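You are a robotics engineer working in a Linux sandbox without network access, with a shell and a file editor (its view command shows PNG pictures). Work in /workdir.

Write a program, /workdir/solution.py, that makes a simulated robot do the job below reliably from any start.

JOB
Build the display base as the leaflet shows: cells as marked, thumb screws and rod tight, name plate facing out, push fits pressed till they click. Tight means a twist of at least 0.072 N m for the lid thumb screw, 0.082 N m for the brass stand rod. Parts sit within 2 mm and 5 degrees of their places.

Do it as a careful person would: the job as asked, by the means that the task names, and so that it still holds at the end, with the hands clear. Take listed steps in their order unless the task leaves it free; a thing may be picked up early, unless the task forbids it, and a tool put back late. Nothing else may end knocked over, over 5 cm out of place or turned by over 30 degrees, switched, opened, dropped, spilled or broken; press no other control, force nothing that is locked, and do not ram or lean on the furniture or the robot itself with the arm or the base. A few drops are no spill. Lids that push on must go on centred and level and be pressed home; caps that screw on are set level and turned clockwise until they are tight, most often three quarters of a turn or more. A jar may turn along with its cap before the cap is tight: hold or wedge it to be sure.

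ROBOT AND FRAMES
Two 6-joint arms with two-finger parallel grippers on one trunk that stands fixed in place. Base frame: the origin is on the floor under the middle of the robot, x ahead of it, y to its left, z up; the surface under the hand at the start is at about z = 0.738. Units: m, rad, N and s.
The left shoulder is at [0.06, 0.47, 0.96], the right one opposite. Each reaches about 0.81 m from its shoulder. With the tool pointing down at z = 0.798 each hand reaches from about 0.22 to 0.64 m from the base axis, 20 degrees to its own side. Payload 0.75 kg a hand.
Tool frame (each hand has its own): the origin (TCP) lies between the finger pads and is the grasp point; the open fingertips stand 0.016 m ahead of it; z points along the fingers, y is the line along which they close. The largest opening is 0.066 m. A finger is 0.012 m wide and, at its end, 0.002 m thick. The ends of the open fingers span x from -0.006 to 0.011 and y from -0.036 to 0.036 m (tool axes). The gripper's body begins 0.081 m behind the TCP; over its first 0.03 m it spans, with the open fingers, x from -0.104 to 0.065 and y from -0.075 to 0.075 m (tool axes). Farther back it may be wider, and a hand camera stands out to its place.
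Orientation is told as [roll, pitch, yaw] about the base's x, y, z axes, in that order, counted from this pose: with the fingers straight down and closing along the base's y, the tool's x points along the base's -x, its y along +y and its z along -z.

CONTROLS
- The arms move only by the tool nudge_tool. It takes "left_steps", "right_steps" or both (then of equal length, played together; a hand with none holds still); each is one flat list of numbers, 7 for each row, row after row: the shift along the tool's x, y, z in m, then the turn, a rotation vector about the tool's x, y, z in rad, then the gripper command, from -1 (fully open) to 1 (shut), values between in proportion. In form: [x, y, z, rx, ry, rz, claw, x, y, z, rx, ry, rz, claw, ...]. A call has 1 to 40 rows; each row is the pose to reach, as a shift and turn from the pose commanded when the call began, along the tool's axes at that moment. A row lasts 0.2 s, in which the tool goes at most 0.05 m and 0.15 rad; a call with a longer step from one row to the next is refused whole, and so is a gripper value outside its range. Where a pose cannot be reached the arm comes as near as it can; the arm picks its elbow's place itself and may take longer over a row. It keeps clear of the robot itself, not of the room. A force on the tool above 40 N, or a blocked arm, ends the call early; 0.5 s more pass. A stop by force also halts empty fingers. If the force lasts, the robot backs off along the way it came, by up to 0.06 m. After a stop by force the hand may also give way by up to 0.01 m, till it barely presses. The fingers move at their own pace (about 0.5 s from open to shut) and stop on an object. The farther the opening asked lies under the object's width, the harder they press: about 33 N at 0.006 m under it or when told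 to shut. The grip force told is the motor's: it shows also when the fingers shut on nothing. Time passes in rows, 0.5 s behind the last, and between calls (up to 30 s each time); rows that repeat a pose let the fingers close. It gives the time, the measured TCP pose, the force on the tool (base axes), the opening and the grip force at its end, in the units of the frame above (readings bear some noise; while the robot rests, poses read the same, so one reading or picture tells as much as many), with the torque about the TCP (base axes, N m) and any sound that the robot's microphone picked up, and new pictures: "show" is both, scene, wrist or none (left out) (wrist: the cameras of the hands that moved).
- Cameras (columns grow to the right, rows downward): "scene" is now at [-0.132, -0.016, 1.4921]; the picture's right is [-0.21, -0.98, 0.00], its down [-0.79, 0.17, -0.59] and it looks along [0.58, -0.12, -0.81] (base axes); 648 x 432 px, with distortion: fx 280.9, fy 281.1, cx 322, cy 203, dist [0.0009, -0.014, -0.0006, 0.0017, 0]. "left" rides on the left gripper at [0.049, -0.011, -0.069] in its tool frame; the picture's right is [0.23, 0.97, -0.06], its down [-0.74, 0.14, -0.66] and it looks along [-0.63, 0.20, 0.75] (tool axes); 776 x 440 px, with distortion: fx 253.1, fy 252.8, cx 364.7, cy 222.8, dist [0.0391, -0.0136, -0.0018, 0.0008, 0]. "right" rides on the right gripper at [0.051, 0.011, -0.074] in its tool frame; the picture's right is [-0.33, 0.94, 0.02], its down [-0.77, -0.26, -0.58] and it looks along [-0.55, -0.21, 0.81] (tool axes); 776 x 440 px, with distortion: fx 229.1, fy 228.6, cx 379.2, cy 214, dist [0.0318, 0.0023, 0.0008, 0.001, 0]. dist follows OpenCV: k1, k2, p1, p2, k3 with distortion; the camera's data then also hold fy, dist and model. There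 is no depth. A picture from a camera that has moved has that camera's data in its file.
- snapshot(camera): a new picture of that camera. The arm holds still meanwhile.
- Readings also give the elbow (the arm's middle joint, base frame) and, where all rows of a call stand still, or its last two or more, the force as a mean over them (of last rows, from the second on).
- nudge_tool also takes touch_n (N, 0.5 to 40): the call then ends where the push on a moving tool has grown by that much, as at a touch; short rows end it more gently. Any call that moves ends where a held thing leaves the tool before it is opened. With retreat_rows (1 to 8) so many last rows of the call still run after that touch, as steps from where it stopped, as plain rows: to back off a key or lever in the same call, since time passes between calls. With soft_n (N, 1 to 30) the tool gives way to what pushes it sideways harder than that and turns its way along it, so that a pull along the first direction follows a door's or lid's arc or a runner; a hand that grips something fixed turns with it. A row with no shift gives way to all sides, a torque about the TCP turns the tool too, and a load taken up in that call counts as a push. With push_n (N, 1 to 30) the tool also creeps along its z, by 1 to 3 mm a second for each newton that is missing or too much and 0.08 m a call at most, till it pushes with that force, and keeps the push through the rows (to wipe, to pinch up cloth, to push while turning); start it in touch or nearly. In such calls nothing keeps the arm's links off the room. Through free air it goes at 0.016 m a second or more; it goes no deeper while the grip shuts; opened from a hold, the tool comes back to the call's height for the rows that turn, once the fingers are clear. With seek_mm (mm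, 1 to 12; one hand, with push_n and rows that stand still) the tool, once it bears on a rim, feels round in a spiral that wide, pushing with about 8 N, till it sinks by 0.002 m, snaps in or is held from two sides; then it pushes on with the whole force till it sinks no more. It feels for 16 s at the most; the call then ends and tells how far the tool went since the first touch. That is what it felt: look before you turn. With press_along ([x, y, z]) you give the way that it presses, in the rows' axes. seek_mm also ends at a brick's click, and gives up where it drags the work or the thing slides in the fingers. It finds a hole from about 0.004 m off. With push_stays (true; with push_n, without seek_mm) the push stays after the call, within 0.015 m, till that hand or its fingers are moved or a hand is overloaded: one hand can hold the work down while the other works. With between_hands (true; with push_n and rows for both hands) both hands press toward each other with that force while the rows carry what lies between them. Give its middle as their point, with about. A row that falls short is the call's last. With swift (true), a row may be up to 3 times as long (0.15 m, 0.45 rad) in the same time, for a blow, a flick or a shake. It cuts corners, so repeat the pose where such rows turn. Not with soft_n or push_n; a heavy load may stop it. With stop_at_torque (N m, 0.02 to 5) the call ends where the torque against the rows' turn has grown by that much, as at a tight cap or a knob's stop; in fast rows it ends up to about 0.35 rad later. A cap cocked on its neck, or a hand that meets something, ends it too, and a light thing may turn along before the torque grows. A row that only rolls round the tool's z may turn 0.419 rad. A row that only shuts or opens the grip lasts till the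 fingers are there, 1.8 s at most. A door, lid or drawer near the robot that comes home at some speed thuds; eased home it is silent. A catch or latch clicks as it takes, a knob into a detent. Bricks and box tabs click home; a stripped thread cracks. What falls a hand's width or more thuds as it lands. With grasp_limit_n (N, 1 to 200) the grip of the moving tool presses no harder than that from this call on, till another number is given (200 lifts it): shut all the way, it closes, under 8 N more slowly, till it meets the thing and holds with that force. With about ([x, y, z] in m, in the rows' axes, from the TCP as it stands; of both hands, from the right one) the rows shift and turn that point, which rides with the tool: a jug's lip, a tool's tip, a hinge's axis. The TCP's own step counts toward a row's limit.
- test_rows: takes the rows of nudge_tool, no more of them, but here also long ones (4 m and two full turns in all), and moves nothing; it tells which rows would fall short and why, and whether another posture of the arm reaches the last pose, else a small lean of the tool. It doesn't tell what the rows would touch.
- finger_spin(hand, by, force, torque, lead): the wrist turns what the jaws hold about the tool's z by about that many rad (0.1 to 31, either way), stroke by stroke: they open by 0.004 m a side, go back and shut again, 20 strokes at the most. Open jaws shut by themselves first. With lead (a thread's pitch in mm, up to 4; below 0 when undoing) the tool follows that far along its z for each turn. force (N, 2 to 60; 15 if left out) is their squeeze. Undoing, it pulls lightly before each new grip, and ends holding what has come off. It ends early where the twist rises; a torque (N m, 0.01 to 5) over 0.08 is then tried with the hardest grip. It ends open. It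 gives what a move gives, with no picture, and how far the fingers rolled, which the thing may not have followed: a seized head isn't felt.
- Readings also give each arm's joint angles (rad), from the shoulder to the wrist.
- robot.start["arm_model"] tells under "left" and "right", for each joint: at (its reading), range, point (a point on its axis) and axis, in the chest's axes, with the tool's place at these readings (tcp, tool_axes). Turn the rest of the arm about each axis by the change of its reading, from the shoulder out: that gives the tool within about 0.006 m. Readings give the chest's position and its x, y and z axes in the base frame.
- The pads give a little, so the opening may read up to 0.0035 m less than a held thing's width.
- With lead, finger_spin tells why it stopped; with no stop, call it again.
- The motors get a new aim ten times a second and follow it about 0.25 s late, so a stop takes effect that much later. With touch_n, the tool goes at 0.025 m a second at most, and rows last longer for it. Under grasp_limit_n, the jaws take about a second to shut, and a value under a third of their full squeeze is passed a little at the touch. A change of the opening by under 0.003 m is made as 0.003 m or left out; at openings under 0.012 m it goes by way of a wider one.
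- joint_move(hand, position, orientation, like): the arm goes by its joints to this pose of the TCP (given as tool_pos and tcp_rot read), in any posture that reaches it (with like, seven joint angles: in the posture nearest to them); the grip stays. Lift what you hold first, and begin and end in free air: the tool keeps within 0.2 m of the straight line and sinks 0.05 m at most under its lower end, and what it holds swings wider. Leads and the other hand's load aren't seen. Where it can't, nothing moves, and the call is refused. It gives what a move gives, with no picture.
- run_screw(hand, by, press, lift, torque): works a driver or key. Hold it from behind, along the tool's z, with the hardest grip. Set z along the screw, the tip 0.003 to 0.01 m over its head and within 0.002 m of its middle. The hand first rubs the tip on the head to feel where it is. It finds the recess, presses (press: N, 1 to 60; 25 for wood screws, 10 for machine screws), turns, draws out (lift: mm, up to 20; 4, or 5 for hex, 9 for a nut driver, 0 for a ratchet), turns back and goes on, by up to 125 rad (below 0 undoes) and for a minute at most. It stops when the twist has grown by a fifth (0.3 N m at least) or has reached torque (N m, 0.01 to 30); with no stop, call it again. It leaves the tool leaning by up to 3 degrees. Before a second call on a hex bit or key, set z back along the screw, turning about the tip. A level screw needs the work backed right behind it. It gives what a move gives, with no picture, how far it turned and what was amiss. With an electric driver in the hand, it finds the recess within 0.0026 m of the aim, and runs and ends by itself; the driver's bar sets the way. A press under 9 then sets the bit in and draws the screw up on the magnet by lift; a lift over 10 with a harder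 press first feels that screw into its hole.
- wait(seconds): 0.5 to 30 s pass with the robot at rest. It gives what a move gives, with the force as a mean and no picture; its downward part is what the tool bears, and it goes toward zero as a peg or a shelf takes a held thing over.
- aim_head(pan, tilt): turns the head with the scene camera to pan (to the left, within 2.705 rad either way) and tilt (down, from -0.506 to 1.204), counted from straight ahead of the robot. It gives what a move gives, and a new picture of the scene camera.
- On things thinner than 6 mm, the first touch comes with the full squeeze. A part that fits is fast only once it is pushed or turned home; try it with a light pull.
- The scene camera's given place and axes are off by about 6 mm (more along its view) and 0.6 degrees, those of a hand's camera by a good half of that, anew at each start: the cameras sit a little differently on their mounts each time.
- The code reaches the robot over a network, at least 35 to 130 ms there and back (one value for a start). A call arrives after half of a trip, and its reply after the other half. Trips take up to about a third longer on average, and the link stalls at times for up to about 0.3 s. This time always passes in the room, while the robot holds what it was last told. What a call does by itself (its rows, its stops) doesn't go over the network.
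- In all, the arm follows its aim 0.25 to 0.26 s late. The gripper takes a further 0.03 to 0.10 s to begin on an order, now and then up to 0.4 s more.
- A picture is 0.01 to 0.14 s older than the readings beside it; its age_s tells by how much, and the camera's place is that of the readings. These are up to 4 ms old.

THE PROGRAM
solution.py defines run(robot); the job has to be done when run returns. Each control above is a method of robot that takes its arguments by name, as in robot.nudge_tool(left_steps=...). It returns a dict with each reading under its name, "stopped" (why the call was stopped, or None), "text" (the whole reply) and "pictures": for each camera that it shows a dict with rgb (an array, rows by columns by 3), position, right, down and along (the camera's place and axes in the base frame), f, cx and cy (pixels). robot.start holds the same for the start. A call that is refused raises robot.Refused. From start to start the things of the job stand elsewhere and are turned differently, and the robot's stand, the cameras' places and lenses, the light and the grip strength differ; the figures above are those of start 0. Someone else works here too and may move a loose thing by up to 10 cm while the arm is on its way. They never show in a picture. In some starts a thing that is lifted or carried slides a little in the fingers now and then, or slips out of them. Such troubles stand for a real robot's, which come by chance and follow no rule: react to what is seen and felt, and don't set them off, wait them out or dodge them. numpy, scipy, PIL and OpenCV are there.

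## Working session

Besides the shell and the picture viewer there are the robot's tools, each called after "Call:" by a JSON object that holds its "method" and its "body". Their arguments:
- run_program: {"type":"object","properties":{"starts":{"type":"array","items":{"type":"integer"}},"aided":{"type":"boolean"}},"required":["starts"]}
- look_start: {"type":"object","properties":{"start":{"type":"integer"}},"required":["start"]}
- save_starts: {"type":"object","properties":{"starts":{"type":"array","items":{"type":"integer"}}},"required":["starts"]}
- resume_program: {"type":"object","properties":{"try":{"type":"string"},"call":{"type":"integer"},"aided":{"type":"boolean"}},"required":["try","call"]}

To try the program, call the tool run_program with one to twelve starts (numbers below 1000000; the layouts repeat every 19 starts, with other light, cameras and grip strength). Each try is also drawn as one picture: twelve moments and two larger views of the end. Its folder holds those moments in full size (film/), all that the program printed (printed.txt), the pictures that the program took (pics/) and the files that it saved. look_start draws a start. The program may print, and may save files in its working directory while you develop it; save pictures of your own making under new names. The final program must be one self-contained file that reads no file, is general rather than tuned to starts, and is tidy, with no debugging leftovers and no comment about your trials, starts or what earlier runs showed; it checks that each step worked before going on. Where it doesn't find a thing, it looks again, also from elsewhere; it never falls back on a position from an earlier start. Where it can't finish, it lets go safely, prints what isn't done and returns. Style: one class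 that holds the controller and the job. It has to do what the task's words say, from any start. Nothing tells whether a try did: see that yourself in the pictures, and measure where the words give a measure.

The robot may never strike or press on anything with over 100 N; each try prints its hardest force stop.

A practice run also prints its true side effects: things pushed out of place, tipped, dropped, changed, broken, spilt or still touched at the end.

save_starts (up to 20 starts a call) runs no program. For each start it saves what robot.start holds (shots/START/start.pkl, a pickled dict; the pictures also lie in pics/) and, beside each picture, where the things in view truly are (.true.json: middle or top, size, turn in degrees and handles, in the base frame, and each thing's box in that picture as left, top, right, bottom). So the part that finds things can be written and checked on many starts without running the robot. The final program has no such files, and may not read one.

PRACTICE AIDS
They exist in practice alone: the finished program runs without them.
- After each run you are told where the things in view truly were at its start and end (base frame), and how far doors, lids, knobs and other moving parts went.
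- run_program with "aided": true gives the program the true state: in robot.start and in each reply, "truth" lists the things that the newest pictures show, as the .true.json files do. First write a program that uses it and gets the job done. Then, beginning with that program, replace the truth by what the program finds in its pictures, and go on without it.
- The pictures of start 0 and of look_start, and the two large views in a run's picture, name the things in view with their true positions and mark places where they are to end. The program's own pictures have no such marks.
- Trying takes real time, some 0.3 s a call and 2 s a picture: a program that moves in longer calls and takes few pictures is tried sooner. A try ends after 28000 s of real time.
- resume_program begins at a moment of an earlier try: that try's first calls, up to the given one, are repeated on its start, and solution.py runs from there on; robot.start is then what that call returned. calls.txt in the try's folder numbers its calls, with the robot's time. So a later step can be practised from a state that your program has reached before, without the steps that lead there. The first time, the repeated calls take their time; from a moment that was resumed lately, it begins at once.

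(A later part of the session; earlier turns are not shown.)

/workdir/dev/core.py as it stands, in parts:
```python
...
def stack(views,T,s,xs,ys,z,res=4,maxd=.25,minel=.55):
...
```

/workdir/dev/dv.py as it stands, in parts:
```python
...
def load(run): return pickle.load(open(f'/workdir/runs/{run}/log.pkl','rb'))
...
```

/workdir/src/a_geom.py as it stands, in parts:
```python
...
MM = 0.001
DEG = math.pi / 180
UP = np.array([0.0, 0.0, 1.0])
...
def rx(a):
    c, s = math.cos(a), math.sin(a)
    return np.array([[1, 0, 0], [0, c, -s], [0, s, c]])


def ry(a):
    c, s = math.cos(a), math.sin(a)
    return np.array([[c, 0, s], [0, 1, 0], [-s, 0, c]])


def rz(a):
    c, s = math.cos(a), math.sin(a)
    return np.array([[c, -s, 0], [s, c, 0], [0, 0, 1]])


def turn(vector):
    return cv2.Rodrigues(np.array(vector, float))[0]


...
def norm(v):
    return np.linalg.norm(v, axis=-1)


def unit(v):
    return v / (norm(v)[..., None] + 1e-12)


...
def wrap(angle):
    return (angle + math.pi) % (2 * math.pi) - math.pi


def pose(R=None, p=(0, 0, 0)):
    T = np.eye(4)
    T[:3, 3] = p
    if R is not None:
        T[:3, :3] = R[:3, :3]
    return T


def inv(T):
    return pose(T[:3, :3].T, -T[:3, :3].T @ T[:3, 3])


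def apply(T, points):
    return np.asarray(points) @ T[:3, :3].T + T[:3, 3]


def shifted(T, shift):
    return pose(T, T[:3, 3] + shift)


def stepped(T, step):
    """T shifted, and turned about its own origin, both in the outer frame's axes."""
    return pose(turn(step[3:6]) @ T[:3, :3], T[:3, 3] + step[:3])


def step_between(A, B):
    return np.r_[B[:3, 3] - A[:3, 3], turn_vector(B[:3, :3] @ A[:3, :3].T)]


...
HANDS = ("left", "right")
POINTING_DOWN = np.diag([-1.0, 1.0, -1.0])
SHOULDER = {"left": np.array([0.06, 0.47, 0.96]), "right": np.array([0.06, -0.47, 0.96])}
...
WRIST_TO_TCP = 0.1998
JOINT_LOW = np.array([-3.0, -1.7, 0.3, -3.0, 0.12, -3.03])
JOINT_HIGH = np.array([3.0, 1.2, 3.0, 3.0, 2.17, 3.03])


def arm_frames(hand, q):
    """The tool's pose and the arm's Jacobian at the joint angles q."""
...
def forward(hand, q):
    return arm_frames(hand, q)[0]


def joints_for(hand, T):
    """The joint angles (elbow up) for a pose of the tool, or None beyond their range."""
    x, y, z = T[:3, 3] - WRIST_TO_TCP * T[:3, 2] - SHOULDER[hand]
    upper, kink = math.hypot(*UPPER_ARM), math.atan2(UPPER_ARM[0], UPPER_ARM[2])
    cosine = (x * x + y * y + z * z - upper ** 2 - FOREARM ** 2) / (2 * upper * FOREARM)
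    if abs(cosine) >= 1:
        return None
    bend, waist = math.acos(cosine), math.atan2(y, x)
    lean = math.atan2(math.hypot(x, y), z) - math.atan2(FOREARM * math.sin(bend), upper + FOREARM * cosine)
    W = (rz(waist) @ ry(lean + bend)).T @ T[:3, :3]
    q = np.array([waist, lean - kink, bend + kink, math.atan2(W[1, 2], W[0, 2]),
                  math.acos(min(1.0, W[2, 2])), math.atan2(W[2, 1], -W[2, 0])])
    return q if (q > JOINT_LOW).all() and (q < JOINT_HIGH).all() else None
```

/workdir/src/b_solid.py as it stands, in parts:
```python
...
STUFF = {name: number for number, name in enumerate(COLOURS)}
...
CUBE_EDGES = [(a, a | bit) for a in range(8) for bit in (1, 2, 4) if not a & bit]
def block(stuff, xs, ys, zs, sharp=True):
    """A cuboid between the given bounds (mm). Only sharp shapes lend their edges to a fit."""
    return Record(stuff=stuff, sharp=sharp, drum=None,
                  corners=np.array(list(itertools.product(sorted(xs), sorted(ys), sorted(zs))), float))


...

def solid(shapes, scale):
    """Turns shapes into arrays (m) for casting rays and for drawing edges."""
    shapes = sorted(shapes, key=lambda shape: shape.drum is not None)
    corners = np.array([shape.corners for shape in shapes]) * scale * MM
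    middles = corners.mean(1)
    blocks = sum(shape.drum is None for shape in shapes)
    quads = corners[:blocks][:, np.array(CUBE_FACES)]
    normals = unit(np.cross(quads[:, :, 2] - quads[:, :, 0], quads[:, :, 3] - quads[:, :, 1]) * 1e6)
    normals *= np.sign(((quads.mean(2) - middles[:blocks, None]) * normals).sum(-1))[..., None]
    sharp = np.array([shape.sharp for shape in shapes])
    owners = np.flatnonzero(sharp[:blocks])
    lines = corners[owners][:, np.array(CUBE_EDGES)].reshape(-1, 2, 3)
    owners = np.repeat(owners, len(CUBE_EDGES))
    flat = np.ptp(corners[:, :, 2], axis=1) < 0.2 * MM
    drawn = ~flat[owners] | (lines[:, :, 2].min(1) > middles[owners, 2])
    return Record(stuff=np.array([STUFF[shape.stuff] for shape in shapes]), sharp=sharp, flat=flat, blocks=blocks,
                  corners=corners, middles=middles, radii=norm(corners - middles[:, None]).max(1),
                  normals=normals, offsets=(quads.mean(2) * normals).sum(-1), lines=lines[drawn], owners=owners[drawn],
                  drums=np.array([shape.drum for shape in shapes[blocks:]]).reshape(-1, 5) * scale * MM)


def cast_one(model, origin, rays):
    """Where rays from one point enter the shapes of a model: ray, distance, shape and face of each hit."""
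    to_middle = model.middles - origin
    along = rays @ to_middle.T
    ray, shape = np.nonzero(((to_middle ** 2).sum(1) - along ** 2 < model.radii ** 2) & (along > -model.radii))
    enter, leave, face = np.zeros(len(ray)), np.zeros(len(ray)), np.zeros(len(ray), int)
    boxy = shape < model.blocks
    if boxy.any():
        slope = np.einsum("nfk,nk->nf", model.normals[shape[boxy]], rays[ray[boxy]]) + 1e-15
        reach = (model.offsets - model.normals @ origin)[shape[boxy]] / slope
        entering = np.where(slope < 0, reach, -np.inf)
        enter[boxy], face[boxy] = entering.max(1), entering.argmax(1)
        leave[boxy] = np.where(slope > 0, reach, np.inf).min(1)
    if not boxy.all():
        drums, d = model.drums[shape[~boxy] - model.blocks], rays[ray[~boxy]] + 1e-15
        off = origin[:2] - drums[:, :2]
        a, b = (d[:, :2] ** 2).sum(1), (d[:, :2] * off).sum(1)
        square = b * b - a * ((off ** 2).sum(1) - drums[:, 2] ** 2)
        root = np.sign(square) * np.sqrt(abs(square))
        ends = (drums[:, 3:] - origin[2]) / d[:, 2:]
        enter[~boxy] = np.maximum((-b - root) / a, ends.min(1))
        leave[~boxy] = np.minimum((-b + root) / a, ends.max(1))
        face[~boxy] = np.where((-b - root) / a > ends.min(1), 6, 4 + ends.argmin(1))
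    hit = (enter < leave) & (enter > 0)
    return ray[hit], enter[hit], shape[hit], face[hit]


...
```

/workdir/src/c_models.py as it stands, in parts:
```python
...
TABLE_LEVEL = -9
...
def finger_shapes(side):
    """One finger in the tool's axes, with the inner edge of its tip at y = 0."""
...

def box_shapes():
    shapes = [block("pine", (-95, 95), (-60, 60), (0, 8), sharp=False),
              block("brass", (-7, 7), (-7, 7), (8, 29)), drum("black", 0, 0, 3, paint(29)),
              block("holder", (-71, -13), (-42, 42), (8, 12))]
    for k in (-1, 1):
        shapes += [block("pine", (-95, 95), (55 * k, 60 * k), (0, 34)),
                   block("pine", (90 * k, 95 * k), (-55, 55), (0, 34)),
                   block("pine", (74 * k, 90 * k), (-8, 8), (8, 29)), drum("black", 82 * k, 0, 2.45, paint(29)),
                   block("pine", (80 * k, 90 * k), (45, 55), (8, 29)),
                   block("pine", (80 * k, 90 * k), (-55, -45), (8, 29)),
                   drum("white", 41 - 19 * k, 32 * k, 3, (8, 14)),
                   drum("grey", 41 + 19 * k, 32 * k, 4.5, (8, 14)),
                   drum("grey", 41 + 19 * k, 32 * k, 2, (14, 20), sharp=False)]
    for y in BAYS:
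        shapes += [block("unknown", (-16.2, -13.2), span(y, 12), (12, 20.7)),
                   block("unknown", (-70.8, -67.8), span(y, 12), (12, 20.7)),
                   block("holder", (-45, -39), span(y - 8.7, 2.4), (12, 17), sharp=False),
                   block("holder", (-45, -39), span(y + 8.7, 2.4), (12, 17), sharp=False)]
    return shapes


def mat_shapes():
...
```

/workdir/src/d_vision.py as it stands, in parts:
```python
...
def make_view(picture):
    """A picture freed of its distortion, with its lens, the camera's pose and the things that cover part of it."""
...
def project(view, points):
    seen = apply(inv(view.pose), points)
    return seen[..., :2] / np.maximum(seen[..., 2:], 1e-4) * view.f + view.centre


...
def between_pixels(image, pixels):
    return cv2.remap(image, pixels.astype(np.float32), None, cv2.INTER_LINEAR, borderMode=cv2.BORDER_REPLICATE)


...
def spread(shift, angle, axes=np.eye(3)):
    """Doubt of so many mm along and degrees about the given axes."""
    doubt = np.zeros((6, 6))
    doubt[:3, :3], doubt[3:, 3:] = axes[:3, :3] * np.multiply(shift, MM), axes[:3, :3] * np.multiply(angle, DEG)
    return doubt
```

View /workdir/tmp/a.png

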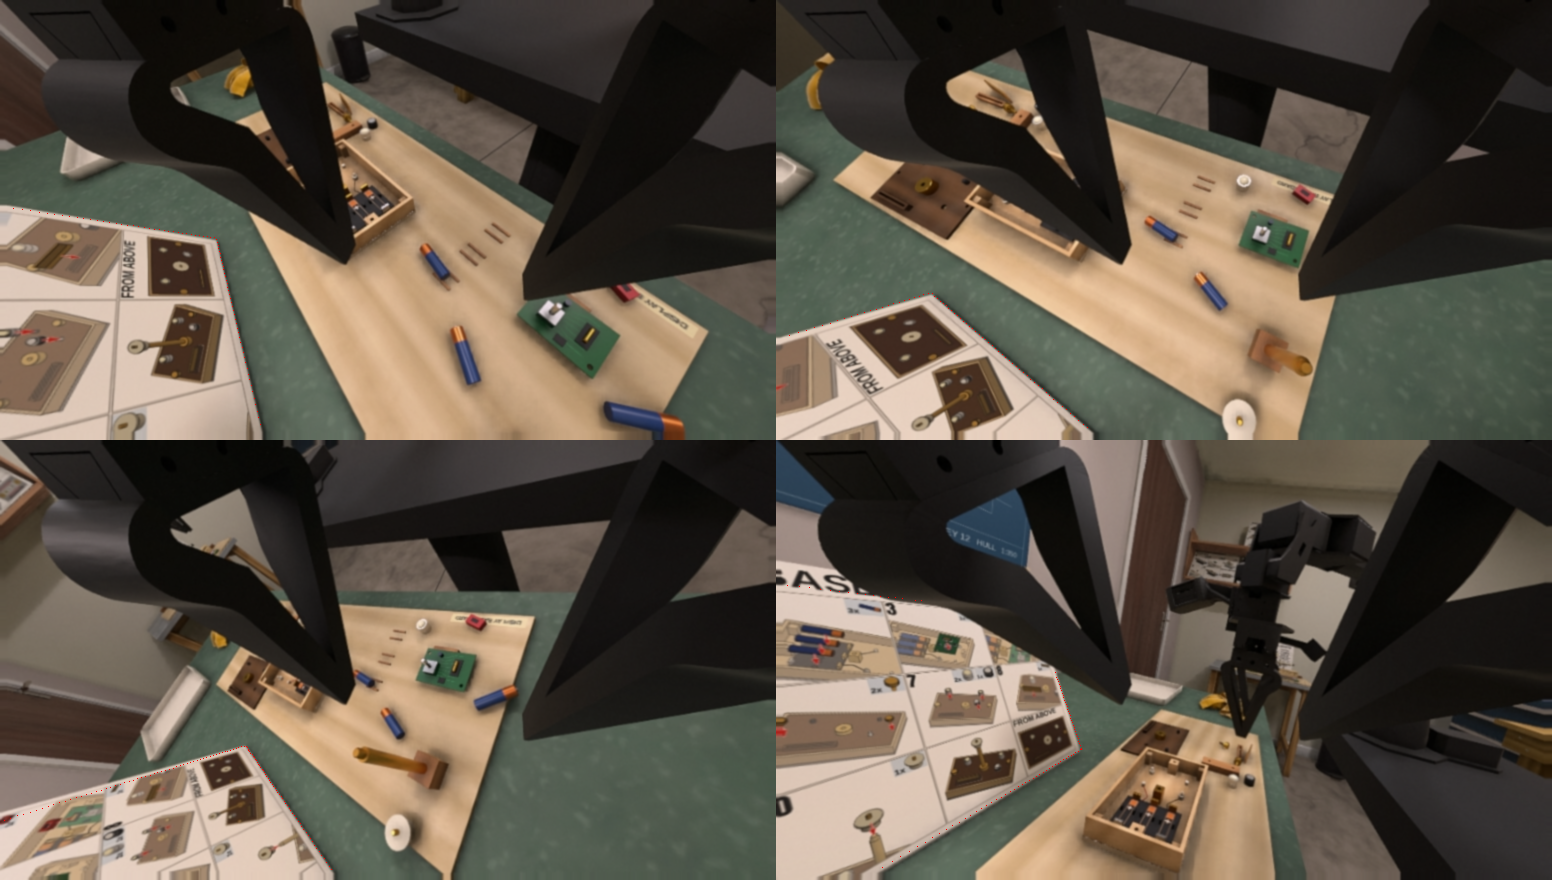

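```bash
cd /workdir && python3 - <<'E'
p='src/a_geom.py';t=open(p).read()
t=t.replace('''JOINT_LOW = np.array([-3.0, -1.7, 0.3, -3.0, 0.12, -3.03])
JOINT_HIGH = np.array([3.0, 1.2, 3.0, 3.0, 2.17, 3.03])
''','''JOINT_LOW = np.array([-3.0, -1.7, 0.42, -2.6, 0.2, -3.03])
JOINT_HIGH = np.array([3.0, 1.2, 2.9, 2.6, 2.15, 3.03])
''')
t=t.replace('''    """The joint angles (elbow up) for a pose of the tool, or None beyond their range."""''','''    """The joint angles (elbow up) for a pose of the tool, or None beyond the arm's length."""''')
t=t.replace('''    q = np.array([waist, lean - kink, bend + kink, math.atan2(W[1, 2], W[0, 2]),
                  math.acos(min(1.0, W[2, 2])), math.atan2(W[2, 1], -W[2, 0])])
    return q if (q > JOINT_LOW).all() and (q < JOINT_HIGH).all() else None
''','''    return np.array([waist, lean - kink, bend + kink, math.atan2(W[1, 2], W[0, 2]),
                     math.acos(min(1.0, W[2, 2])), math.atan2(W[2, 1], -W[2, 0])])


def weight_torques(q):
    """About what the arm's own weight asks of each joint (N m)."""
    fore = q[1] + q[2]
    along, across = math.cos(q[4]), math.sin(q[4])
    hand = 0.47 * (math.sin(fore) * along + math.cos(fore) * math.cos(q[3]) * across)
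    elbow = 3.73 * math.sin(fore) + hand
    return np.array([0, 6.14 * math.sin(q[1]) + 1.05 * math.cos(q[1]) + elbow, elbow,
                     -0.47 * math.sin(fore) * math.sin(q[3]) * across,
                     0.47 * (math.sin(fore) * math.cos(q[3]) * along + math.cos(fore) * across), 0])


def read_pose(reply, hand):
    roll, pitch, yaw = reply[hand + "_tcp_rot"]
    return pose(rz(yaw) @ ry(pitch) @ rx(roll) @ POINTING_DOWN, reply[hand + "_tool_pos"])
''')
open(p,'w').write(t)

p='src/b_solid.py';t=open(p).read()
t=t.replace('''    return Record(stuff=np.array([STUFF[shape.stuff] for shape in shapes]), sharp=sharp, flat=flat, blocks=blocks,
                  corners=corners,''','''    frame = np.concatenate([wire_frame(shape) for shape, mark in zip(shapes, flat) if not mark]) * scale * MM
    return Record(stuff=np.array([STUFF[shape.stuff] for shape in shapes]), sharp=sharp, flat=flat, blocks=blocks,
                  frame=frame, corners=corners,''')
t=t.replace('''def solid(shapes, scale):
    """Turns shapes into arrays (m) for casting rays and for drawing edges."""''','''def wire_frame(shape):
    """Points along the edges of a shape (mm), a few mm apart."""
    if shape.drum:
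        x, y, radius, low, high = shape.drum
        angle = np.linspace(0, 2 * math.pi, int(2 * radius) + 3, endpoint=False)
        return np.concatenate([np.c_[x + radius * np.cos(angle), y + radius * np.sin(angle), np.full(len(angle), z)]
                               for z in np.linspace(low, high, int((high - low) / 5) + 2)])
    return np.concatenate([np.linspace(a, b, int(norm(a - b) / 3) + 2 if norm(a - b) < 250 else 2)
                           for a, b in shape.corners[np.array(CUBE_EDGES)]])


def solid(shapes, scale):
    """Turns shapes into arrays (m) for casting rays, drawing edges and measuring gaps."""''')
t=t.replace('''def cast_one(''','''def distances(model, points):
    """About how far points (in the model's frame) lie outside of it."""
    depth = (points @ model.normals.reshape(-1, 3).T).reshape(len(points), model.blocks, 6) - model.offsets
    x, y, radius, low, high = model.drums.T
    round_ones = np.maximum(np.hypot(points[:, :1] - x, points[:, 1:2] - y) - radius,
                            np.maximum(low - points[:, 2:], points[:, 2:] - high))
    return np.c_[depth.max(2), round_ones].min(1)


def gap_between(movers, things, limit):
    """The least distance, up to limit, between two lists of (model, pose) pairs."""
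    gap = limit
    for (mover, A), (model, B) in itertools.product(movers, things):
        T = inv(B) @ A
        tips = apply(T, mover.frame if len(mover.drums) else mover.corners.reshape(-1, 3))
        if (tips.min(0) > model.high + gap).any() or (tips.max(0) < model.low - gap).any():
            continue
        for body, points in ((model, tips), (mover, apply(inv(T), model.frame))):
            points = points[((points > body.low - gap) & (points < body.high + gap)).all(1)]
            gap = distances(body, points).min(initial=gap)
    return gap


def cast_one(''')
t=t.replace('''                  frame=frame, corners=corners,''','''                  frame=frame, low=corners.min((0, 1)), high=corners.max((0, 1)),
                  corners=corners,''')
open(p,'w').write(t)

p='src/c_models.py';t=open(p).read()
t=t.replace('''def box_shapes():''','''FINGERS = {side: solid(finger_shapes(side), 1) for side in (-1, 1)}
HAND_BODY = solid([block("finger", (-24, 24), (-75, 75), (-100, -73)), block("finger", (38, 70), (-40, 40), (-100, -64)),
                   block("finger", (-104, 45), (-30, 30), (-140, -92)), block("finger", (-35, 35), (-35, 35), (-230, -100))], 1)


def fingers_at(T, width):
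    return [(model, T @ pose(p=(0, side * width / 2, 0))) for side, model in FINGERS.items()]


def box_shapes():''')
open(p,'w').write(t)
E
cat > src/e_find.py <<'E'
# ---------------------------------------------------------------- finding things

def plan_view(view, xs, ys, z, pitch):
    """The picture as a map of the level z: the places of its cells, their pixels and their colours."""
    x, y = np.meshgrid(np.arange(*xs, pitch), np.arange(*ys, pitch))
    places = np.stack([x, y, np.full_like(x, z)], -1)
    pixels = project(view, places)
    return places, pixels, between_pixels(view.rgb, pixels)


def moved_view(view, T):
    return Record(**{**vars(view), "pose": T @ view.pose})


def find_kit(view):
    """Finds the bright oblong mat with the box from the head: the kit's pose, its scale and the share of edges met."""
    level, scale, pitch = 0.747, 0.96, 4 * MM
    size = np.array([800, 300]) * scale * MM / pitch
    guesses = []
    for yaw in np.arange(-130, -49, 2) * DEG:
        places, _, rgb = plan_view(moved_view(view, pose(rz(-yaw))), (-0.9, 0.9), (0, 0.9), level, pitch)
        red = np.log(rgb[..., 0] + 12)
        inner, edge, outer = (cv2.boxFilter(red, -1, tuple((size + ring).astype(int) | 1), normalize=False)
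                              for ring in (-14, 0, 14))
        score = (edge - inner) / (size.prod() - (size - 14).prod()) - (outer - edge) / ((size + 14).prod() - size.prod())
        guesses.append((score.max(), yaw, places.reshape(-1, 3)[score.argmax()]))
    _, yaw, middle = max(guesses, key=lambda guess: guess[0])
    kit = pose(rz(yaw)) @ pose(p=middle + (0, 20 * MM, 0))
    models = solid(box_shapes(), scale), solid(mat_shapes(), scale)
    eye = view.pose[:3, 3]
    for rough in (1, 0.4):
        doubt = np.c_[spread((10, 6, 0), (0.4, 0.4, 1.5), kit), np.r_[0.025 * (kit[:3, 3] - eye), 0, 0, 0]]
        result = fit([view], [(model, kit) for model in models], [], kit[:3, 3], rough * doubt, 3)
        kit = result.move @ kit
    stretch = (eye[2] - level) / (eye[2] - kit[2, 3])
    return pose(rz(math.atan2(kit[1, 0], kit[0, 0])), eye + stretch * (kit[:3, 3] - eye)), scale * stretch, result.share


E
cat > src/m_motion.py <<'E'
# ---------------------------------------------------------------- the controller

DROOP = np.array([0, 0.00236, 0.0026, 0.015, 0.015, 0])
FRICTION = np.array([0.003, 0.014, 0.0065, 0.004, 0.004, 0.004])
STIFFNESS = np.array([130.0, 265, 227, 78, 37, 10])
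PARK = {"left": (0.24, 0.55, 1.03), "right": (0.24, -0.62, 1.03)}
# What is learnt of an arm: its base (shift, turn), joint zeros, sag, camera mount (shift, turn) and the kit's scale.
ERROR_SIZES = np.r_[[12 * MM] * 3, 0.1 * DEG, 0.1 * DEG, 0.8 * DEG, np.array([1.5, 0.7, 0.7, 3, 2, 3]) * DEG,
                    0, 0.0005, 0.0015, 0.005, 0.005, 0, [5 * MM] * 3, [0.5 * DEG] * 3, 0.015]


class Setback(Exception):
    """A step did not work out."""


class Builder:
    """The controller and the job. All poses are in the frame of the kit unless they are named as read."""

    def __init__(self, robot):
        self.robot = robot
        self.arms = {hand: Record(hand=hand, claw=-1.0, load=None, errors=np.zeros(len(ERROR_SIZES)),
                                  sizes=ERROR_SIZES.copy(), sightings=[], doubt=np.diag(ERROR_SIZES),
                                  lead=np.c_[np.zeros(6), FRICTION], parked=False,
                                  lead_doubt=np.eye(2) * (0.4 * FRICTION[:, None, None]) ** 2) for hand in HANDS}
        self.parts, self.furniture, self.heard = [], [], ""
        self.take(robot.start)

    # ------------------------------------------------------------ readings

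    def take(self, reply):
        for arm in self.arms.values():
            arm.read = read_pose(reply, arm.hand)
            arm.q = joints_for(arm.hand, arm.read)
            arm.width = reply[arm.hand + "_width"]
            arm.force = np.array(reply[arm.hand + "_wrist_force"])
        self.heard += " ".join(line for line in reply.get("text", "").lower().splitlines() if "sound" in line)
        return reply

    def base(self, errors):
        """The robot's base frame, as seen from the kit."""
        return stepped(np.eye(4), errors[:6]) @ inv(self.kit)

    def tool(self, arm, q=None, errors=None):
        """Where the tool truly is when the joints read q."""
        q, errors = arm.q if q is None else q, arm.errors if errors is None else errors
        return self.base(errors) @ forward(arm.hand, q + errors[6:12] + errors[12:18] * weight_torques(q))

    def joints(self, arm, T):
        """The readings at which the tool truly is at T, or None where it can't get."""
        q = joints_for(arm.hand, inv(self.base(arm.errors)) @ T)
        if q is None:
            return None
        q = q - arm.errors[6:12]
        q = q - arm.errors[12:18] * weight_torques(q)
        q[5] = wrap(q[5])
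        return q if (q > JOINT_LOW).all() and (q < JOINT_HIGH).all() else None

    def mount(self, arm, errors=None):
        """The hand camera's pose in the tool's frame."""
        return stepped(arm.mount, (arm.errors if errors is None else errors)[18:24])

    # ------------------------------------------------------------ moving

    def jump(self, arm, T):
        """Moves in free air to a pose as read; afterwards the commanded pose is known."""
        orientation = Rotation.from_matrix(T[:3, :3] @ POINTING_DOWN).as_euler("xyz")
        self.take(self.robot.joint_move(hand=arm.hand, position=T[:3, 3].tolist(), orientation=orientation.tolist()))
        arm.aim = joints_for(arm.hand, T)

    def send(self, arm, aims, **options):
        """Commands joint angles one after the other, in as many rows and calls as it takes."""
        rows = [arm.aim]
        for aim in aims:
            step = step_between(forward(arm.hand, rows[-1]), forward(arm.hand, aim))
            count = int(max(norm(step[:3]) / 0.045, norm(step[3:]) / 0.14)) + 1
            rows += list(np.linspace(rows[-1], aim, count + 1)[1:])
        for first in range(1, len(rows), 40):
            back = inv(forward(arm.hand, arm.aim))
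            steps = [np.r_[step_between(np.eye(4), back @ forward(arm.hand, row)), arm.claw] for row in rows[first:first + 40]]
            reply = self.take(self.robot.nudge_tool(**{arm.hand + "_steps": np.ravel(steps).tolist()}, **options))
            arm.aim = rows[first:first + 40][-1]
            if reply["stopped"]:
                arm.aim = self.resting_aim(arm, arm.q)
                return reply["stopped"]
        return None

    def resting_aim(self, arm, q):
        """The command that holds the joints at q without leaning on their friction."""
        return q - DROOP * weight_torques(q) + arm.lead[:, 0]

    def follow(self, arm, path, learn=True, **options):
        """Leads the joints along a path, each command running ahead by the friction of the joints that are to move."""
        start, aims = arm.q, []
        for before, q in zip([start, *path], path):
            moving = (abs(path[-1] - start) > 0.0003) | (abs(q - before) > 0.0003)
            way = np.sign(q - before) * moving
            aims.append(self.resting_aim(arm, q) + way * arm.lead[:, 1])
        stopped = self.send(arm, aims + aims[-1:], **options)
        if stopped:
            raise Setback(f"the {arm.hand} arm was stopped: {stopped}")
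        if learn:
            steady = (np.sign(np.diff([start, *path], axis=0)[-6:]) == way).all(0)
            self.learn_friction(arm, start, way * steady)

    def learn_friction(self, arm, start, way):
        """Updates each joint's lead (middle and half width of its dead band) from where it came to rest."""
        arm.lead_doubt += np.diag([1, 0.3]) * (0.0002 ** 2 + 0.002 ** 2 * min(norm(arm.q - start), 1))
        for j in np.flatnonzero(way):
            surprise = arm.aim[j] - self.resting_aim(arm, arm.q)[j] - way[j] * arm.lead[j, 1]
            row = np.array([1, way[j]])
            variance = row @ arm.lead_doubt[j] @ row + 0.0003 ** 2
            gain = arm.lead_doubt[j] @ row / variance
            arm.lead[j] += gain * np.clip(surprise, -0.008, 0.008)
            arm.lead_doubt[j] -= np.outer(gain, gain) * variance
        arm.lead = np.clip(arm.lead, np.c_[np.full(6, -0.015), 0.1 * FRICTION], np.c_[np.full(6, 0.015), 2.2 * FRICTION])

    def eased(self, arm, corners, speed=0.04):
        """Rows along a line of joint angles, starting and ending gently; speed is in m a row."""
        corners = np.array(corners)
        lengths = [max(norm(step[:3]), 0.3 * norm(step[3:]), 1e-6)
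                   for step in (arm_frames(arm.hand, (a + b) / 2)[1] @ (b - a) for a, b in zip(corners, corners[1:]))]
        marks = np.r_[0, np.cumsum(lengths)]
        left, rows = 0.0, []
        while left < marks[-1]:
            rows.append([np.interp(marks[-1] - left, marks, joint) for joint in corners.T])
            left += min(speed, 0.0015 + 0.7 * left, 0.004 + 0.5 * (marks[-1] - left))
        return list(np.array(rows[::-1]))

    def line(self, arm, A, B):
        """Joint angles along the straight way from one pose of the tool to another, or None."""
        step = step_between(A, B)
        count = int(max(norm(step[:3]) / 0.01, norm(step[3:]) / 0.1)) + 1
        path = [self.joints(arm, stepped(A, step * k / count)) for k in range(1, count + 1)]
        if any(q is None for q in path) or abs(np.diff(path, axis=0)).max(initial=0) > 1:
            return None
        return path

    def slide(self, arm, T, speed=0.02, **options):
        """Moves the tool straight to a pose nearby."""
        path = self.line(arm, self.tool(arm), T)
        if path is None or abs(path[0] - arm.q).max() > 1:
            raise Setback(f"the {arm.hand} arm can't reach that far")
        self.follow(arm, self.eased(arm, [arm.q, *path], speed), **options)

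    def settle(self, arm, T, point, tolerance=0.25 * MM, tries=5):
        """Moves the tool straight to a pose and corrects it until a point of the tool is where it should be."""
        for _ in range(tries):
            now = self.tool(arm)
            miss = (apply(T, point) - apply(now, point)) * (1, 1, 0.5)
            if norm(miss) < tolerance and norm(step_between(now, T)[3:]) < 20 * tolerance:
                return
            self.slide(arm, T)

    # ------------------------------------------------------------ keeping clear

    def scenery(self, *without):
        """All that stands on the table, as (model, pose) pairs."""
        held = [arm.load for arm in self.arms.values()]
        return [(thing.model, thing.pose) for thing in (self.mat, self.box, *self.parts)
                if not any(thing is other for other in (*without, *held))]

    def clearance(self, arm, T, limit):
        """How near the hand and its load come to anything, with the tool at T."""
        movers = fingers_at(T, arm.width) + [(HAND_BODY, T)]
        if arm.load:
            movers.append((arm.load.model, T @ arm.load.in_hand))
        return gap_between(movers, self.scenery() + self.furniture, limit)

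    def raised(self, arm, T, height):
        """Joint angles along a way from T up to a height, drawn in toward the shoulder where the arm is too short."""
        rise = max(height - T[2, 3], 0)
        inward = unit((apply(self.base(arm.errors), SHOULDER[arm.hand]) - T[:3, 3]) * (1, 1, 0))
        for pull in (0, 0.2, 0.5, -0.4):
            path = self.line(arm, T, shifted(T, rise * (UP + pull * inward))) if rise else []
            if path is not None:
                return path
        return None

    def travel(self, arm, T):
        """Takes the tool to a pose in free air, over whatever stands between."""
        goal, here = self.joints(arm, T), self.tool(arm)
        if goal is None:
            raise Setback(f"the {arm.hand} arm can't reach that far")
        enough = min(self.clearance(arm, end, 0.025) for end in (here, T)) - 2 * MM
        routes = []
        for height in (0, 0.09, 0.13, 0.17, 0.22, 0.27, 0.33):
            up, down = self.raised(arm, here, height), self.raised(arm, T, height)
            if up is None or down is None:
                continue
            up, down = [arm.q, *up], [*down[::-1], goal]
            across = np.linspace(up[-1], down[0], int(abs((up[-1] - down[0]) * (3, 3, 3, 1.5, 1.5, 0.7)).max() / 0.1) + 3)
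            gap = min(self.clearance(arm, self.tool(arm, q), 0.025) for q in [*up[::2], *across, *down[::2]])
            routes.append((gap, [*up, *across[1:-1], *down]))
            if gap >= enough:
                break
        gap, route = max(routes, key=lambda route: route[0])
        if gap < min(enough, 6 * MM):
            raise Setback(f"the {arm.hand} arm finds no free way")
        arm.parked = False
        self.follow(arm, self.eased(arm, route))

    def park(self, arm):
        if not arm.parked:
            self.travel(arm, inv(self.kit) @ pose(POINTING_DOWN, PARK[arm.hand]))
            arm.parked = True

    def call_up(self, arm):
        """Gives the table to one arm."""
        for other in self.arms.values():
            if other is not arm:
                self.park(other)
        return arm

E
cat > src/n_look.py <<'E'
    # ------------------------------------------------------------ looking

    def look(self, arm):
        """A new picture from a hand's camera, placed where the camera truly is."""
        view = make_view(self.robot.snapshot(camera=arm.hand)["pictures"][arm.hand])
        self.place_view(arm, view, arm.q, arm.width)
        return view

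    def place_view(self, arm, view, q, width):
        view.arm, view.q, view.width, view.tool = arm, q, width, self.tool(arm, q)
        view.pose, view.cover = view.tool @ self.mount(arm), fingers_at(view.tool, width)

    def sighting_miss(self, arm, sighting, errors):
        """How far a camera pose that was measured lies from the one that the errors give."""
        camera, stretch = self.mount(arm, errors), 1.0
        if sighting.q is not None:
            camera = self.tool(arm, sighting.q, errors) @ camera
            stretch = arm.scale * (1 + errors[24]) / sighting.scale
        pivot = pose(p=stretch * sighting.pivot)
        return step_between(pivot, camera @ inv(pose(sighting.camera, stretch * sighting.camera[:3, 3])) @ pivot)

    def sighting_slopes(self, arm, sighting, steps):
        miss = self.sighting_miss(arm, sighting, arm.errors)
        return miss, np.array([100 * (self.sighting_miss(arm, sighting, arm.errors + step / 100) - miss) for step in steps.T]).T

    def calibrate(self, arm, view):
        """Learns from where a picture shows the fingers and the kit how the arm's readings err."""
        known = [(self.box.model, self.box.pose), (self.mat.model, self.mat.pose)]
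        ray = unit(view.tool[:3, 3] - view.pose[:3, 3])
        trials = ((None, moved_view(view, inv(view.tool)), fingers_at(np.eye(4), view.width), [], np.zeros(3)),
                  (view.q, view, known, self.scenery(self.box, self.mat), view.pose[:3, 3] - ray * view.pose[2, 3] / ray[2]))
        trials[0][1].cover = []
        for q, seen, things, others, pivot in trials:
            sighting = Record(q=q, camera=seen.pose, pivot=pivot, scale=self.scale)
            slopes = self.sighting_slopes(arm, sighting, arm.doubt)[1]
            doubt = np.linalg.cholesky(slopes @ slopes.T + spread(1, 0.3) ** 2)
            for rough in (1, 0.3):
                result = fit([moved_view(seen, sighting.camera @ inv(seen.pose))], things, others, pivot,
                             rough * doubt + (1 - rough) * spread(1.5, 0.5))
                sighting.camera = inv(result.move) @ sighting.camera
            good = result.share > 0.55 and result.count > 60
            if good:
                sighting.weights = np.linalg.inv(np.linalg.cholesky(result.covariance + spread(0.2, 0.06) ** 2))
                arm.sightings.append(sighting)
        for _ in range(2):
            weight, pull = np.eye(len(arm.sizes)), arm.errors / (arm.sizes + 1e-12)
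            for sighting in arm.sightings:
                miss, slopes = (sighting.weights @ a for a in self.sighting_slopes(arm, sighting, np.diag(arm.sizes)))
                trust = 1 / (1 + miss @ miss / 20) if hasattr(sighting, "used") else 1.0
                weight, pull, sighting.used = weight + trust * slopes.T @ slopes, pull + trust * slopes.T @ miss, True
            arm.errors = arm.errors - arm.sizes * np.linalg.solve(weight, pull)
        arm.doubt = arm.sizes[:, None] * np.linalg.cholesky(np.linalg.inv(weight))
        if arm.sizes[24]:
            self.set_scale(arm.scale * (1 + arm.errors[24]))
        return good

    def set_scale(self, scale):
        self.scale = scale
        self.mat = Record(kind="mat", model=solid(mat_shapes(), scale), pose=np.eye(4))
        self.box = Record(kind="box", model=solid(box_shapes(), scale), pose=np.eye(4))

    def vantage(self, arm, point, distance, lowest, earlier=()):
        """A pose of the tool from which its camera sees a point well, unlike the earlier postures given."""
        random = np.random.default_rng(len(earlier))
        mount, options = self.mount(arm), []
        sight = unit(mount[:3, :3] @ (0, -0.3, 1) * (1, 0.3, 1))
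        for _ in range(500):
            R = turn(np.r_[random.normal(size=2) * 0.35, 0]) @ rz(random.uniform(0, 2 * math.pi)) @ POINTING_DOWN
            far = distance * random.uniform(1, 1.25)
            T = pose(R, point - R @ (mount[:3, 3] + far * sight))
            q = self.joints(arm, T)
            if q is not None and T[2, 3] > lowest and R[2, 2] < -0.7:
                novelty = min([norm((q - other) * (1, 1, 1, 2, 1, 0.7)) for other in earlier] + [1.3])
                cost = 5 * (R @ sight)[2] + 2 * far / distance - novelty + 0.1 * norm(q - arm.q) + 3 * max(0.7 - q[2], 0)
                options.append((cost, len(options), T))
        for _, _, T in sorted(options):
            if self.clearance(arm, T, 0.03) >= 0.025:
                return T
        return None

    def survey(self):
        """Finds the kit from the head, then looks it over with both hands, which also calibrates them."""
        for arm in self.arms.values():
            arm.mount = inv(arm.read) @ make_view(self.robot.start["pictures"][arm.hand]).pose
            self.jump(arm, pose(POINTING_DOWN, PARK[arm.hand]))
            arm.parked = True
        for pan, tilt in ((-0.1, 0.9), (0.2, 1.0), (-0.4, 0.8)):
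            view = make_view(self.take(self.robot.aim_head(pan=pan, tilt=tilt))["pictures"]["scene"])
            self.kit, scale, share = find_kit(view)
            if share > 0.45:
                break
        else:
            raise Setback("the kit is not to be seen")
        self.set_scale(scale)
        self.furniture = find_leaflet(moved_view(view, inv(self.kit)))
        views = []
        for hand, side in (("right", 1), ("left", -1)):
            arm = self.call_up(self.arms[hand])
            arm.scale = self.scale
            arm.sizes[24] *= not views
            postures, good = [], 0
            for x, y in SURVEY_SPOTS:
                T = self.vantage(arm, np.array([side * x, y, 0]) * MM, 0.26, 0.2 if good else 0.23, postures)
                if T is not None:
                    self.travel(arm, T)
                    postures.append(arm.q)
                    views.append(self.look(arm))
                    good += self.calibrate(arm, views[-1])
            if good < 3:
                raise Setback(f"the {hand} hand's camera does not make out the kit")
            arm.scale, arm.sizes[24], arm.errors[24] = self.scale, 0, 0
        for view in views:
            self.place_view(view.arm, view, view.q, view.width)
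        return views

E
cat >> src/e_find.py <<'E'
def find_leaflet(view):
    """The leaflet that leans back behind the mat, as a list of obstacles."""
    places, _, rgb = plan_view(view, (-0.4, 0.36), (-0.1, 0.42), TABLE_LEVEL * MM, 4 * MM)
    red = rgb[..., 0]
    bright = (red > 0.7 * np.median(red[places[..., 1] < 0.1])) & (places[..., 1] > 0.145)
    bright = ndimage.binary_opening(ndimage.binary_closing(bright, np.ones((1, 25))), np.ones((2, 15)))
    if not bright.any():
        return []
    low, high = places[bright].min(0), places[bright].max(0)
    board = solid([block("white", (low[0] / MM - 20, high[0] / MM + 20), (0, 60), (0, 330))], 1)
    return [(board, pose(rx(-33 * DEG), (0, low[1], low[2])))]


SURVEY_SPOTS = ((60, -20), (20, 100), (30, -120), (190, -110), (330, -110), (420, -20), (320, 80), (170, 90), (80, 0))


E
cat > dev/hooks.py <<'E'
"""development wrapper: builds the sources, logs calls, saves and restores the controller state"""
import glob,sys,time,pickle,os,types,json,traceback
os.environ['OMP_NUM_THREADS']=os.environ['OPENBLAS_NUM_THREADS']='1'
def source(): return ''.join(open(f).read() for f in sorted(glob.glob('/workdir/src/*.py')))
def module(path=None):
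    m=types.ModuleType('built');sys.modules['built']=m;t=source();path=path or '/workdir/tmp/built.py';open(path,'w').write(t)
    exec(compile(t,path,'exec'),m.__dict__);m.cv2.setNumThreads(1);m.np.set_printoptions(precision=2,suppress=True,linewidth=200);return m
class Proxy:
    def __init__(s,robot,n=0): s._r=robot;s.n=n;s.start=robot.start;s.Refused=robot.Refused;s.truth={};s.last=robot.start;s.wall=0;s.note(robot.start)
    def note(s,r):
        t=r.get('truth')
        if t:
            for x in (t if isinstance(t,list) else t['things']):
                if 'size' in x:
                    L=s.truth.setdefault(x['name'],[]);L[:]=[u for u in L if sum((a-b)**2 for a,b in zip(u['centre'],x['centre']))>.01**2]+[x]
    def __getattr__(s,k):
        f=getattr(s._r,k)
        def g(**kw):
            t=time.time()
            try: r=f(**kw)
            finally: s.n+=1;s.wall+=time.time()-t
            s.note(r)
            if 'left_width' in r: s.last=r
            s.reply=r
            return r
        return g
def log(*a):
    with open('log.txt','a') as f: print(*a,file=f)
def save(b,name=None):
    d={k:v for k,v in vars(b).items() if k!='robot'};d['_truth']=b.robot.truth
    pickle.dump(d,open(f'state_{name or b.robot.n}.pkl','wb'));log('== saved state at call',b.robot.n)
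def restore(cls,robot,path,n):
    b=cls.__new__(cls);d=pickle.load(open(path,'rb'));b.robot=Proxy(robot,n);b.robot.truth=d.pop('_truth');vars(b).update(d);return b
E
cat > tmp/t1.py <<'E'
import sys; sys.path.insert(0,'/workdir/dev')
from hooks import *
m=module();globals().update(vars(m))
for st in range(19):
    tr={t['name']:t for t in json.load(open(f'/workdir/shots/{st}/pics/000_scene.true.json'))['things']}
    b=tr['display base box'];ss=tr['display base board']['size'][0]/.8
    K=pose(rz(b['yaw']*DEG),(*b['centre'][:2],b['foot_top_z'][0]))
    v=make_view(pickle.load(open(f'/workdir/shots/{st}/start.pkl','rb'))['pictures']['scene']);t=time.time()
    k,s,sh=find_kit(v);L=find_leaflet(moved_view(v,inv(k)))
    print(st,step_between(K,k)*[1e3,1e3,1e3,57,57,57],round(s/ss,3),round(sh,2),round(time.time()-t,1),L and (L[0][0].low[0].round(2),L[0][0].high[0].round(2),L[0][1][1,3].round(3)))
E
python3 tmp/t1.py
```

```text
0 [ 4.65 -2.9   0.    0.    0.   -0.58] 1.003 0.78 0.3 (np.float64(-0.37), np.float64(0.14), np.float64(0.196))
1 [-8.55  5.08  4.    0.    0.   -0.05] 0.99 0.71 0.3 (np.float64(-0.18), np.float64(0.31), np.float64(0.208))
2 [-5.95  4.22  3.    0.    0.    0.36] 0.998 0.74 0.3 (np.float64(-0.23), np.float64(0.31), np.float64(0.172))
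3 [17.25  2.43  5.    0.    0.    0.12] 0.993 0.84 0.3 (np.float64(-0.21), np.float64(0.27), np.float64(0.204))
4 [12.48  4.11  5.    0.    0.   -0.08] 1.006 0.71 0.3 (np.float64(-0.21), np.float64(0.31), np.float64(0.2))
5 [15.52 -6.39 -5.    0.    0.   -0.25] 1.019 0.86 0.3 (np.float64(-0.27), np.float64(0.1), np.float64(0.204))
6 [14.75 -1.71  3.    0.    0.    0.3 ] 1.0 0.82 0.3 (np.float64(-0.27), np.float64(0.23), np.float64(0.168))
7 [-3.75 -0.81  7.    0.    0.    0.44] 0.989 0.77 0.3 (np.float64(-0.25), np.float64(0.24), np.float64(0.216))
8 [ 3.23  4.73 -6.    0.    0.   -0.13] 1.015 0.69 0.3 (np.float64(-0.31), np.float64(0.22), np.float64(0.208))
9 [-4.27 -0.93  4.    0.    0.    0.68] 0.996 0.88 0.3 (np.float64(-0.32), np.float64(0.17), np.float64(0.196))
10 [ 8.54 -1.25 -2.    0.    0.   -0.7 ] 1.011 0.81 0.3 (np.float64(-0.37), np.float64(0.1), np.float64(0.188))
11 [ 2.79  5.26 -5.    0.    0.    0.12] 1.012 0.75 0.3 (np.float64(-0.16), np.float64(0.33), np.float64(0.212))
12 [-1.01  9.11 -7.    0.    0.    0.13] 1.007 0.76 0.3 (np.float64(-0.29), np.float64(0.19), np.float64(0.212))
13 [ 22.41   4.51 -10.     0.     0.    -0.02] 1.029 0.75 0.3 (np.float64(-0.23), np.float64(0.22), np.float64(0.244))
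14 [0.35 7.24 3.   0.   0.   0.97] 0.986 0.71 0.3 (np.float64(-0.17), np.float64(0.31), np.float64(0.2))
15 [ 6.87  4.93 -5.    0.    0.    0.55] 1.0 0.75 0.3 (np.float64(-0.21), np.float64(0.12), np.float64(0.212))
16 [10.91 -7.57  0.    0.    0.    0.03] 1.01 0.86 0.3 (np.float64(-0.26), np.float64(0.24), np.float64(0.216))
17 [ 3.48  7.15 -5.    0.    0.    0.55] 1.009 0.79 0.3 (np.float64(-0.14), np.float64(0.33), np.float64(0.164))
18 [10.24  9.69  0.    0.    0.    0.03] 1.007 0.83 0.3 (np.float64(-0.35), np.float64(0.01), np.float64(0.224))
```

```bash
cd /workdir && cat > dev/devrun.py <<'E'
from hooks import *
m=module(os.path.abspath('built.py'));globals().update({k:v for k,v in vars(m).items() if k[0]!='_'})
U=np.array([1e3,1e3,1e3,57.3,57.3,57.3])
class Dev(Builder):
    def follow(s,arm,path,**kw):
        q0=arm.q
        try: super().follow(arm,path,**kw)
        finally:
            log(f' [{s.robot.n}] follow',arm.hand[0],len(path),'to',s.tool(arm)[:3,3]*1e3,'miss',step_between(s.tool(arm,path[-1]),s.tool(arm))*U,'F',arm.force)
            with open('servo.pkl','ab') as f: pickle.dump((arm.hand,q0,path,arm.aim,arm.q,arm.lead.copy()),f)
    def calibrate(s,arm,view):
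        t=time.time();A=s.tool(arm);g=super().calibrate(arm,view)
        log(f' [{s.robot.n}] calib',g,step_between(A,s.tool(arm))*U,'scale %.4f'%s.scale,'%.1fs'%(time.time()-t));return g
    def report(s):
        for a in s.arms.values():
            log(a.hand,'base',a.errors[:6]*U,'off',a.errors[6:12]*57.3,'sag',a.errors[12:18]*1e3,'mount',a.errors[18:24]*U,'\n lead',a.lead.T*1e3)
            for g in a.sightings: e=s.sighting_miss(a,g,a.errors);log('   ','kit' if g.q is not None else 'fin',e*U,round(norm(g.weights@e),1))
def slim(views): return [Record(**{**vars(v),'rgb':v.rgb.astype(np.float16),'log':None,'arm':v.arm.hand}) for v in views]
E
cat > solution.py <<'E'
import sys; sys.path.insert(0,'/workdir/dev')
from devrun import *
def run(robot):
    t=time.time();b=Dev(Proxy(robot))
    V=b.survey();b.report();save(b,'survey');pickle.dump(slim(V),open('views.pkl','wb'))
    print('calls',b.robot.n,'views',len(V),'scale',b.scale,b.robot.truth['display base board'][0]['size'][0]/.8,'time',time.time()-t,b.robot.wall)
E
```

```text
(no output)
```

Call:
{"method": "run_program", "body": {"starts": [0,13], "aided": true}}

```text
start 0: the program ran to its end; ended at 94 s after 37 calls; force stops 0; side effects: none; picture: runs/007_start0/film.png
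truly, at the start (base frame, m): base lid middle [0.566, -0.283, 0.755], turned 95.0 degrees; name plate middle [0.368, -0.329, 0.758], turned 82.0 degrees; battery cell middle [0.412, 0.286, 0.753], turned 133.0 degrees; battery cell middle [0.491, 0.169, 0.753], turned -112.0 degrees; battery cell middle [0.453, 0.076, 0.754], turned -96.0 degrees; dimmer board middle [0.397, 0.209, 0.77], turned 6.0 degrees; flasher module middle [0.321, 0.22, 0.752], turned -106.0 degrees; lid thumb screw middle [0.426, -0.347, 0.754], turned 75.0 degrees; lid thumb screw middle [0.388, -0.277, 0.754], turned 176.0 degrees; dimmer cap middle [0.36, -0.229, 0.754], turned 39.0 degrees; uplight lamp middle [0.389, -0.205, 0.757], turned 86.0 degrees; uplight lamp middle [0.344, 0.143, 0.757], turned -126.0 degrees; brass stand rod middle [0.516, 0.249, 0.814], turned 124.0 degrees; hull mount middle [0.584, 0.249, 0.76], turned -144.0 degrees; display base box middle [0.488, -0.09, 0.763], turned -86.0 degrees; display base board middle [0.469, -0.091, 0.755], turned -86.0 degrees
truly, at the end (base frame, m): base lid middle [0.566, -0.283, 0.755], turned 95.0 degrees; name plate middle [0.368, -0.329, 0.758], turned 82.0 degrees; battery cell middle [0.412, 0.286, 0.753], turned 133.0 degrees; battery cell middle [0.491, 0.169, 0.753], turned -112.0 degrees; battery cell middle [0.453, 0.076, 0.754], turned -96.0 degrees; dimmer board middle [0.397, 0.209, 0.77], turned 6.0 degrees; flasher module middle [0.321, 0.22, 0.752], turned -106.0 degrees; lid thumb screw middle [0.426, -0.347, 0.754], turned 75.0 degrees; lid thumb screw middle [0.388, -0.277, 0.754], turned 176.0 degrees; dimmer cap middle [0.36, -0.229, 0.754], turned 39.0 degrees; uplight lamp middle [0.389, -0.205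, 0.757], turned 86.0 degrees; uplight lamp middle [0.344, 0.143, 0.757], turned -126.0 degrees; brass stand rod middle [0.516, 0.249, 0.814], turned 124.0 degrees; hull mount middle [0.584, 0.249, 0.76], turned -144.0 degrees; display base box middle [0.488, -0.09, 0.763], turned -86.0 degrees; display base board middle [0.469, -0.091, 0.755], turned -86.0 degrees
calls 37 views 16 scale 0.9769615413171003 0.97625 time 82.60405492782593 78.74194240570068

start 13: the program ran to its end; ended at 112 s after 41 calls; force stops 0; side effects: none; picture: runs/007_start13/film.png
truly, at the start (base frame, m): base lid middle [0.52, -0.252, 0.765], turned 83.0 degrees; name plate middle [0.349, -0.269, 0.768], turned 93.0 degrees; battery cell middle [0.311, 0.127, 0.763], turned -106.0 degrees; battery cell middle [0.486, 0.183, 0.763], turned 44.0 degrees; battery cell middle [0.297, 0.233, 0.763], turned 105.0 degrees; dimmer board middle [0.482, 0.366, 0.772], turned -117.0 degrees; flasher module middle [0.374, 0.306, 0.762], turned -157.0 degrees; lid thumb screw middle [0.366, -0.369, 0.764], turned 5.0 degrees; lid thumb screw middle [0.382, -0.224, 0.764], turned -20.0 degrees; dimmer cap middle [0.327, -0.143, 0.764], turned 140.0 degrees; uplight lamp middle [0.326, -0.317, 0.767], turned -111.0 degrees; uplight lamp middle [0.44, 0.11, 0.767], turned -120.0 degrees; brass stand rod middle [0.482, 0.309, 0.823], turned -87.0 degrees; hull mount middle [0.597, 0.03, 0.761], turned -54.0 degrees; display base box middle [0.452, -0.026, 0.773], turned -87.0 degrees; display base board middle [0.433, -0.027, 0.765], turned -87.0 degrees
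truly, at the end (base frame, m): base lid middle [0.52, -0.252, 0.765], turned 83.0 degrees; name plate middle [0.349, -0.269, 0.768], turned 93.0 degrees; battery cell middle [0.311, 0.127, 0.763], turned -106.0 degrees; battery cell middle [0.486, 0.183, 0.763], turned 44.0 degrees; battery cell middle [0.297, 0.233, 0.763], turned 105.0 degrees; dimmer board middle [0.482, 0.366, 0.772], turned -117.0 degrees; flasher module middle [0.374, 0.306, 0.762], turned -157.0 degrees; lid thumb screw middle [0.366, -0.369, 0.764], turned 5.0 degrees; lid thumb screw middle [0.382, -0.224, 0.764], turned -20.0 degrees; dimmer cap middle [0.327, -0.143, 0.764], turned 140.0 degrees; uplight lamp middle [0.326, -0.317, 0.767], turned -111.0 degrees; uplight lamp middle [0.44, 0.11, 0.767], turned -120.0 degrees; brass stand rod middle [0.482, 0.309, 0.823], turned -87.0 degrees; hull mount middle [0.597, 0.03, 0.761], turned -54.0 degrees; display base box middle [0.452, -0.026, 0.773], turned -87.0 degrees; display base board middle [0.433, -0.027, 0.765], turned -87.0 degrees
calls 41 views 18 scale 0.9668843344218042 0.9662499999999999 time 97.66027402877808 93.35952949523926
```

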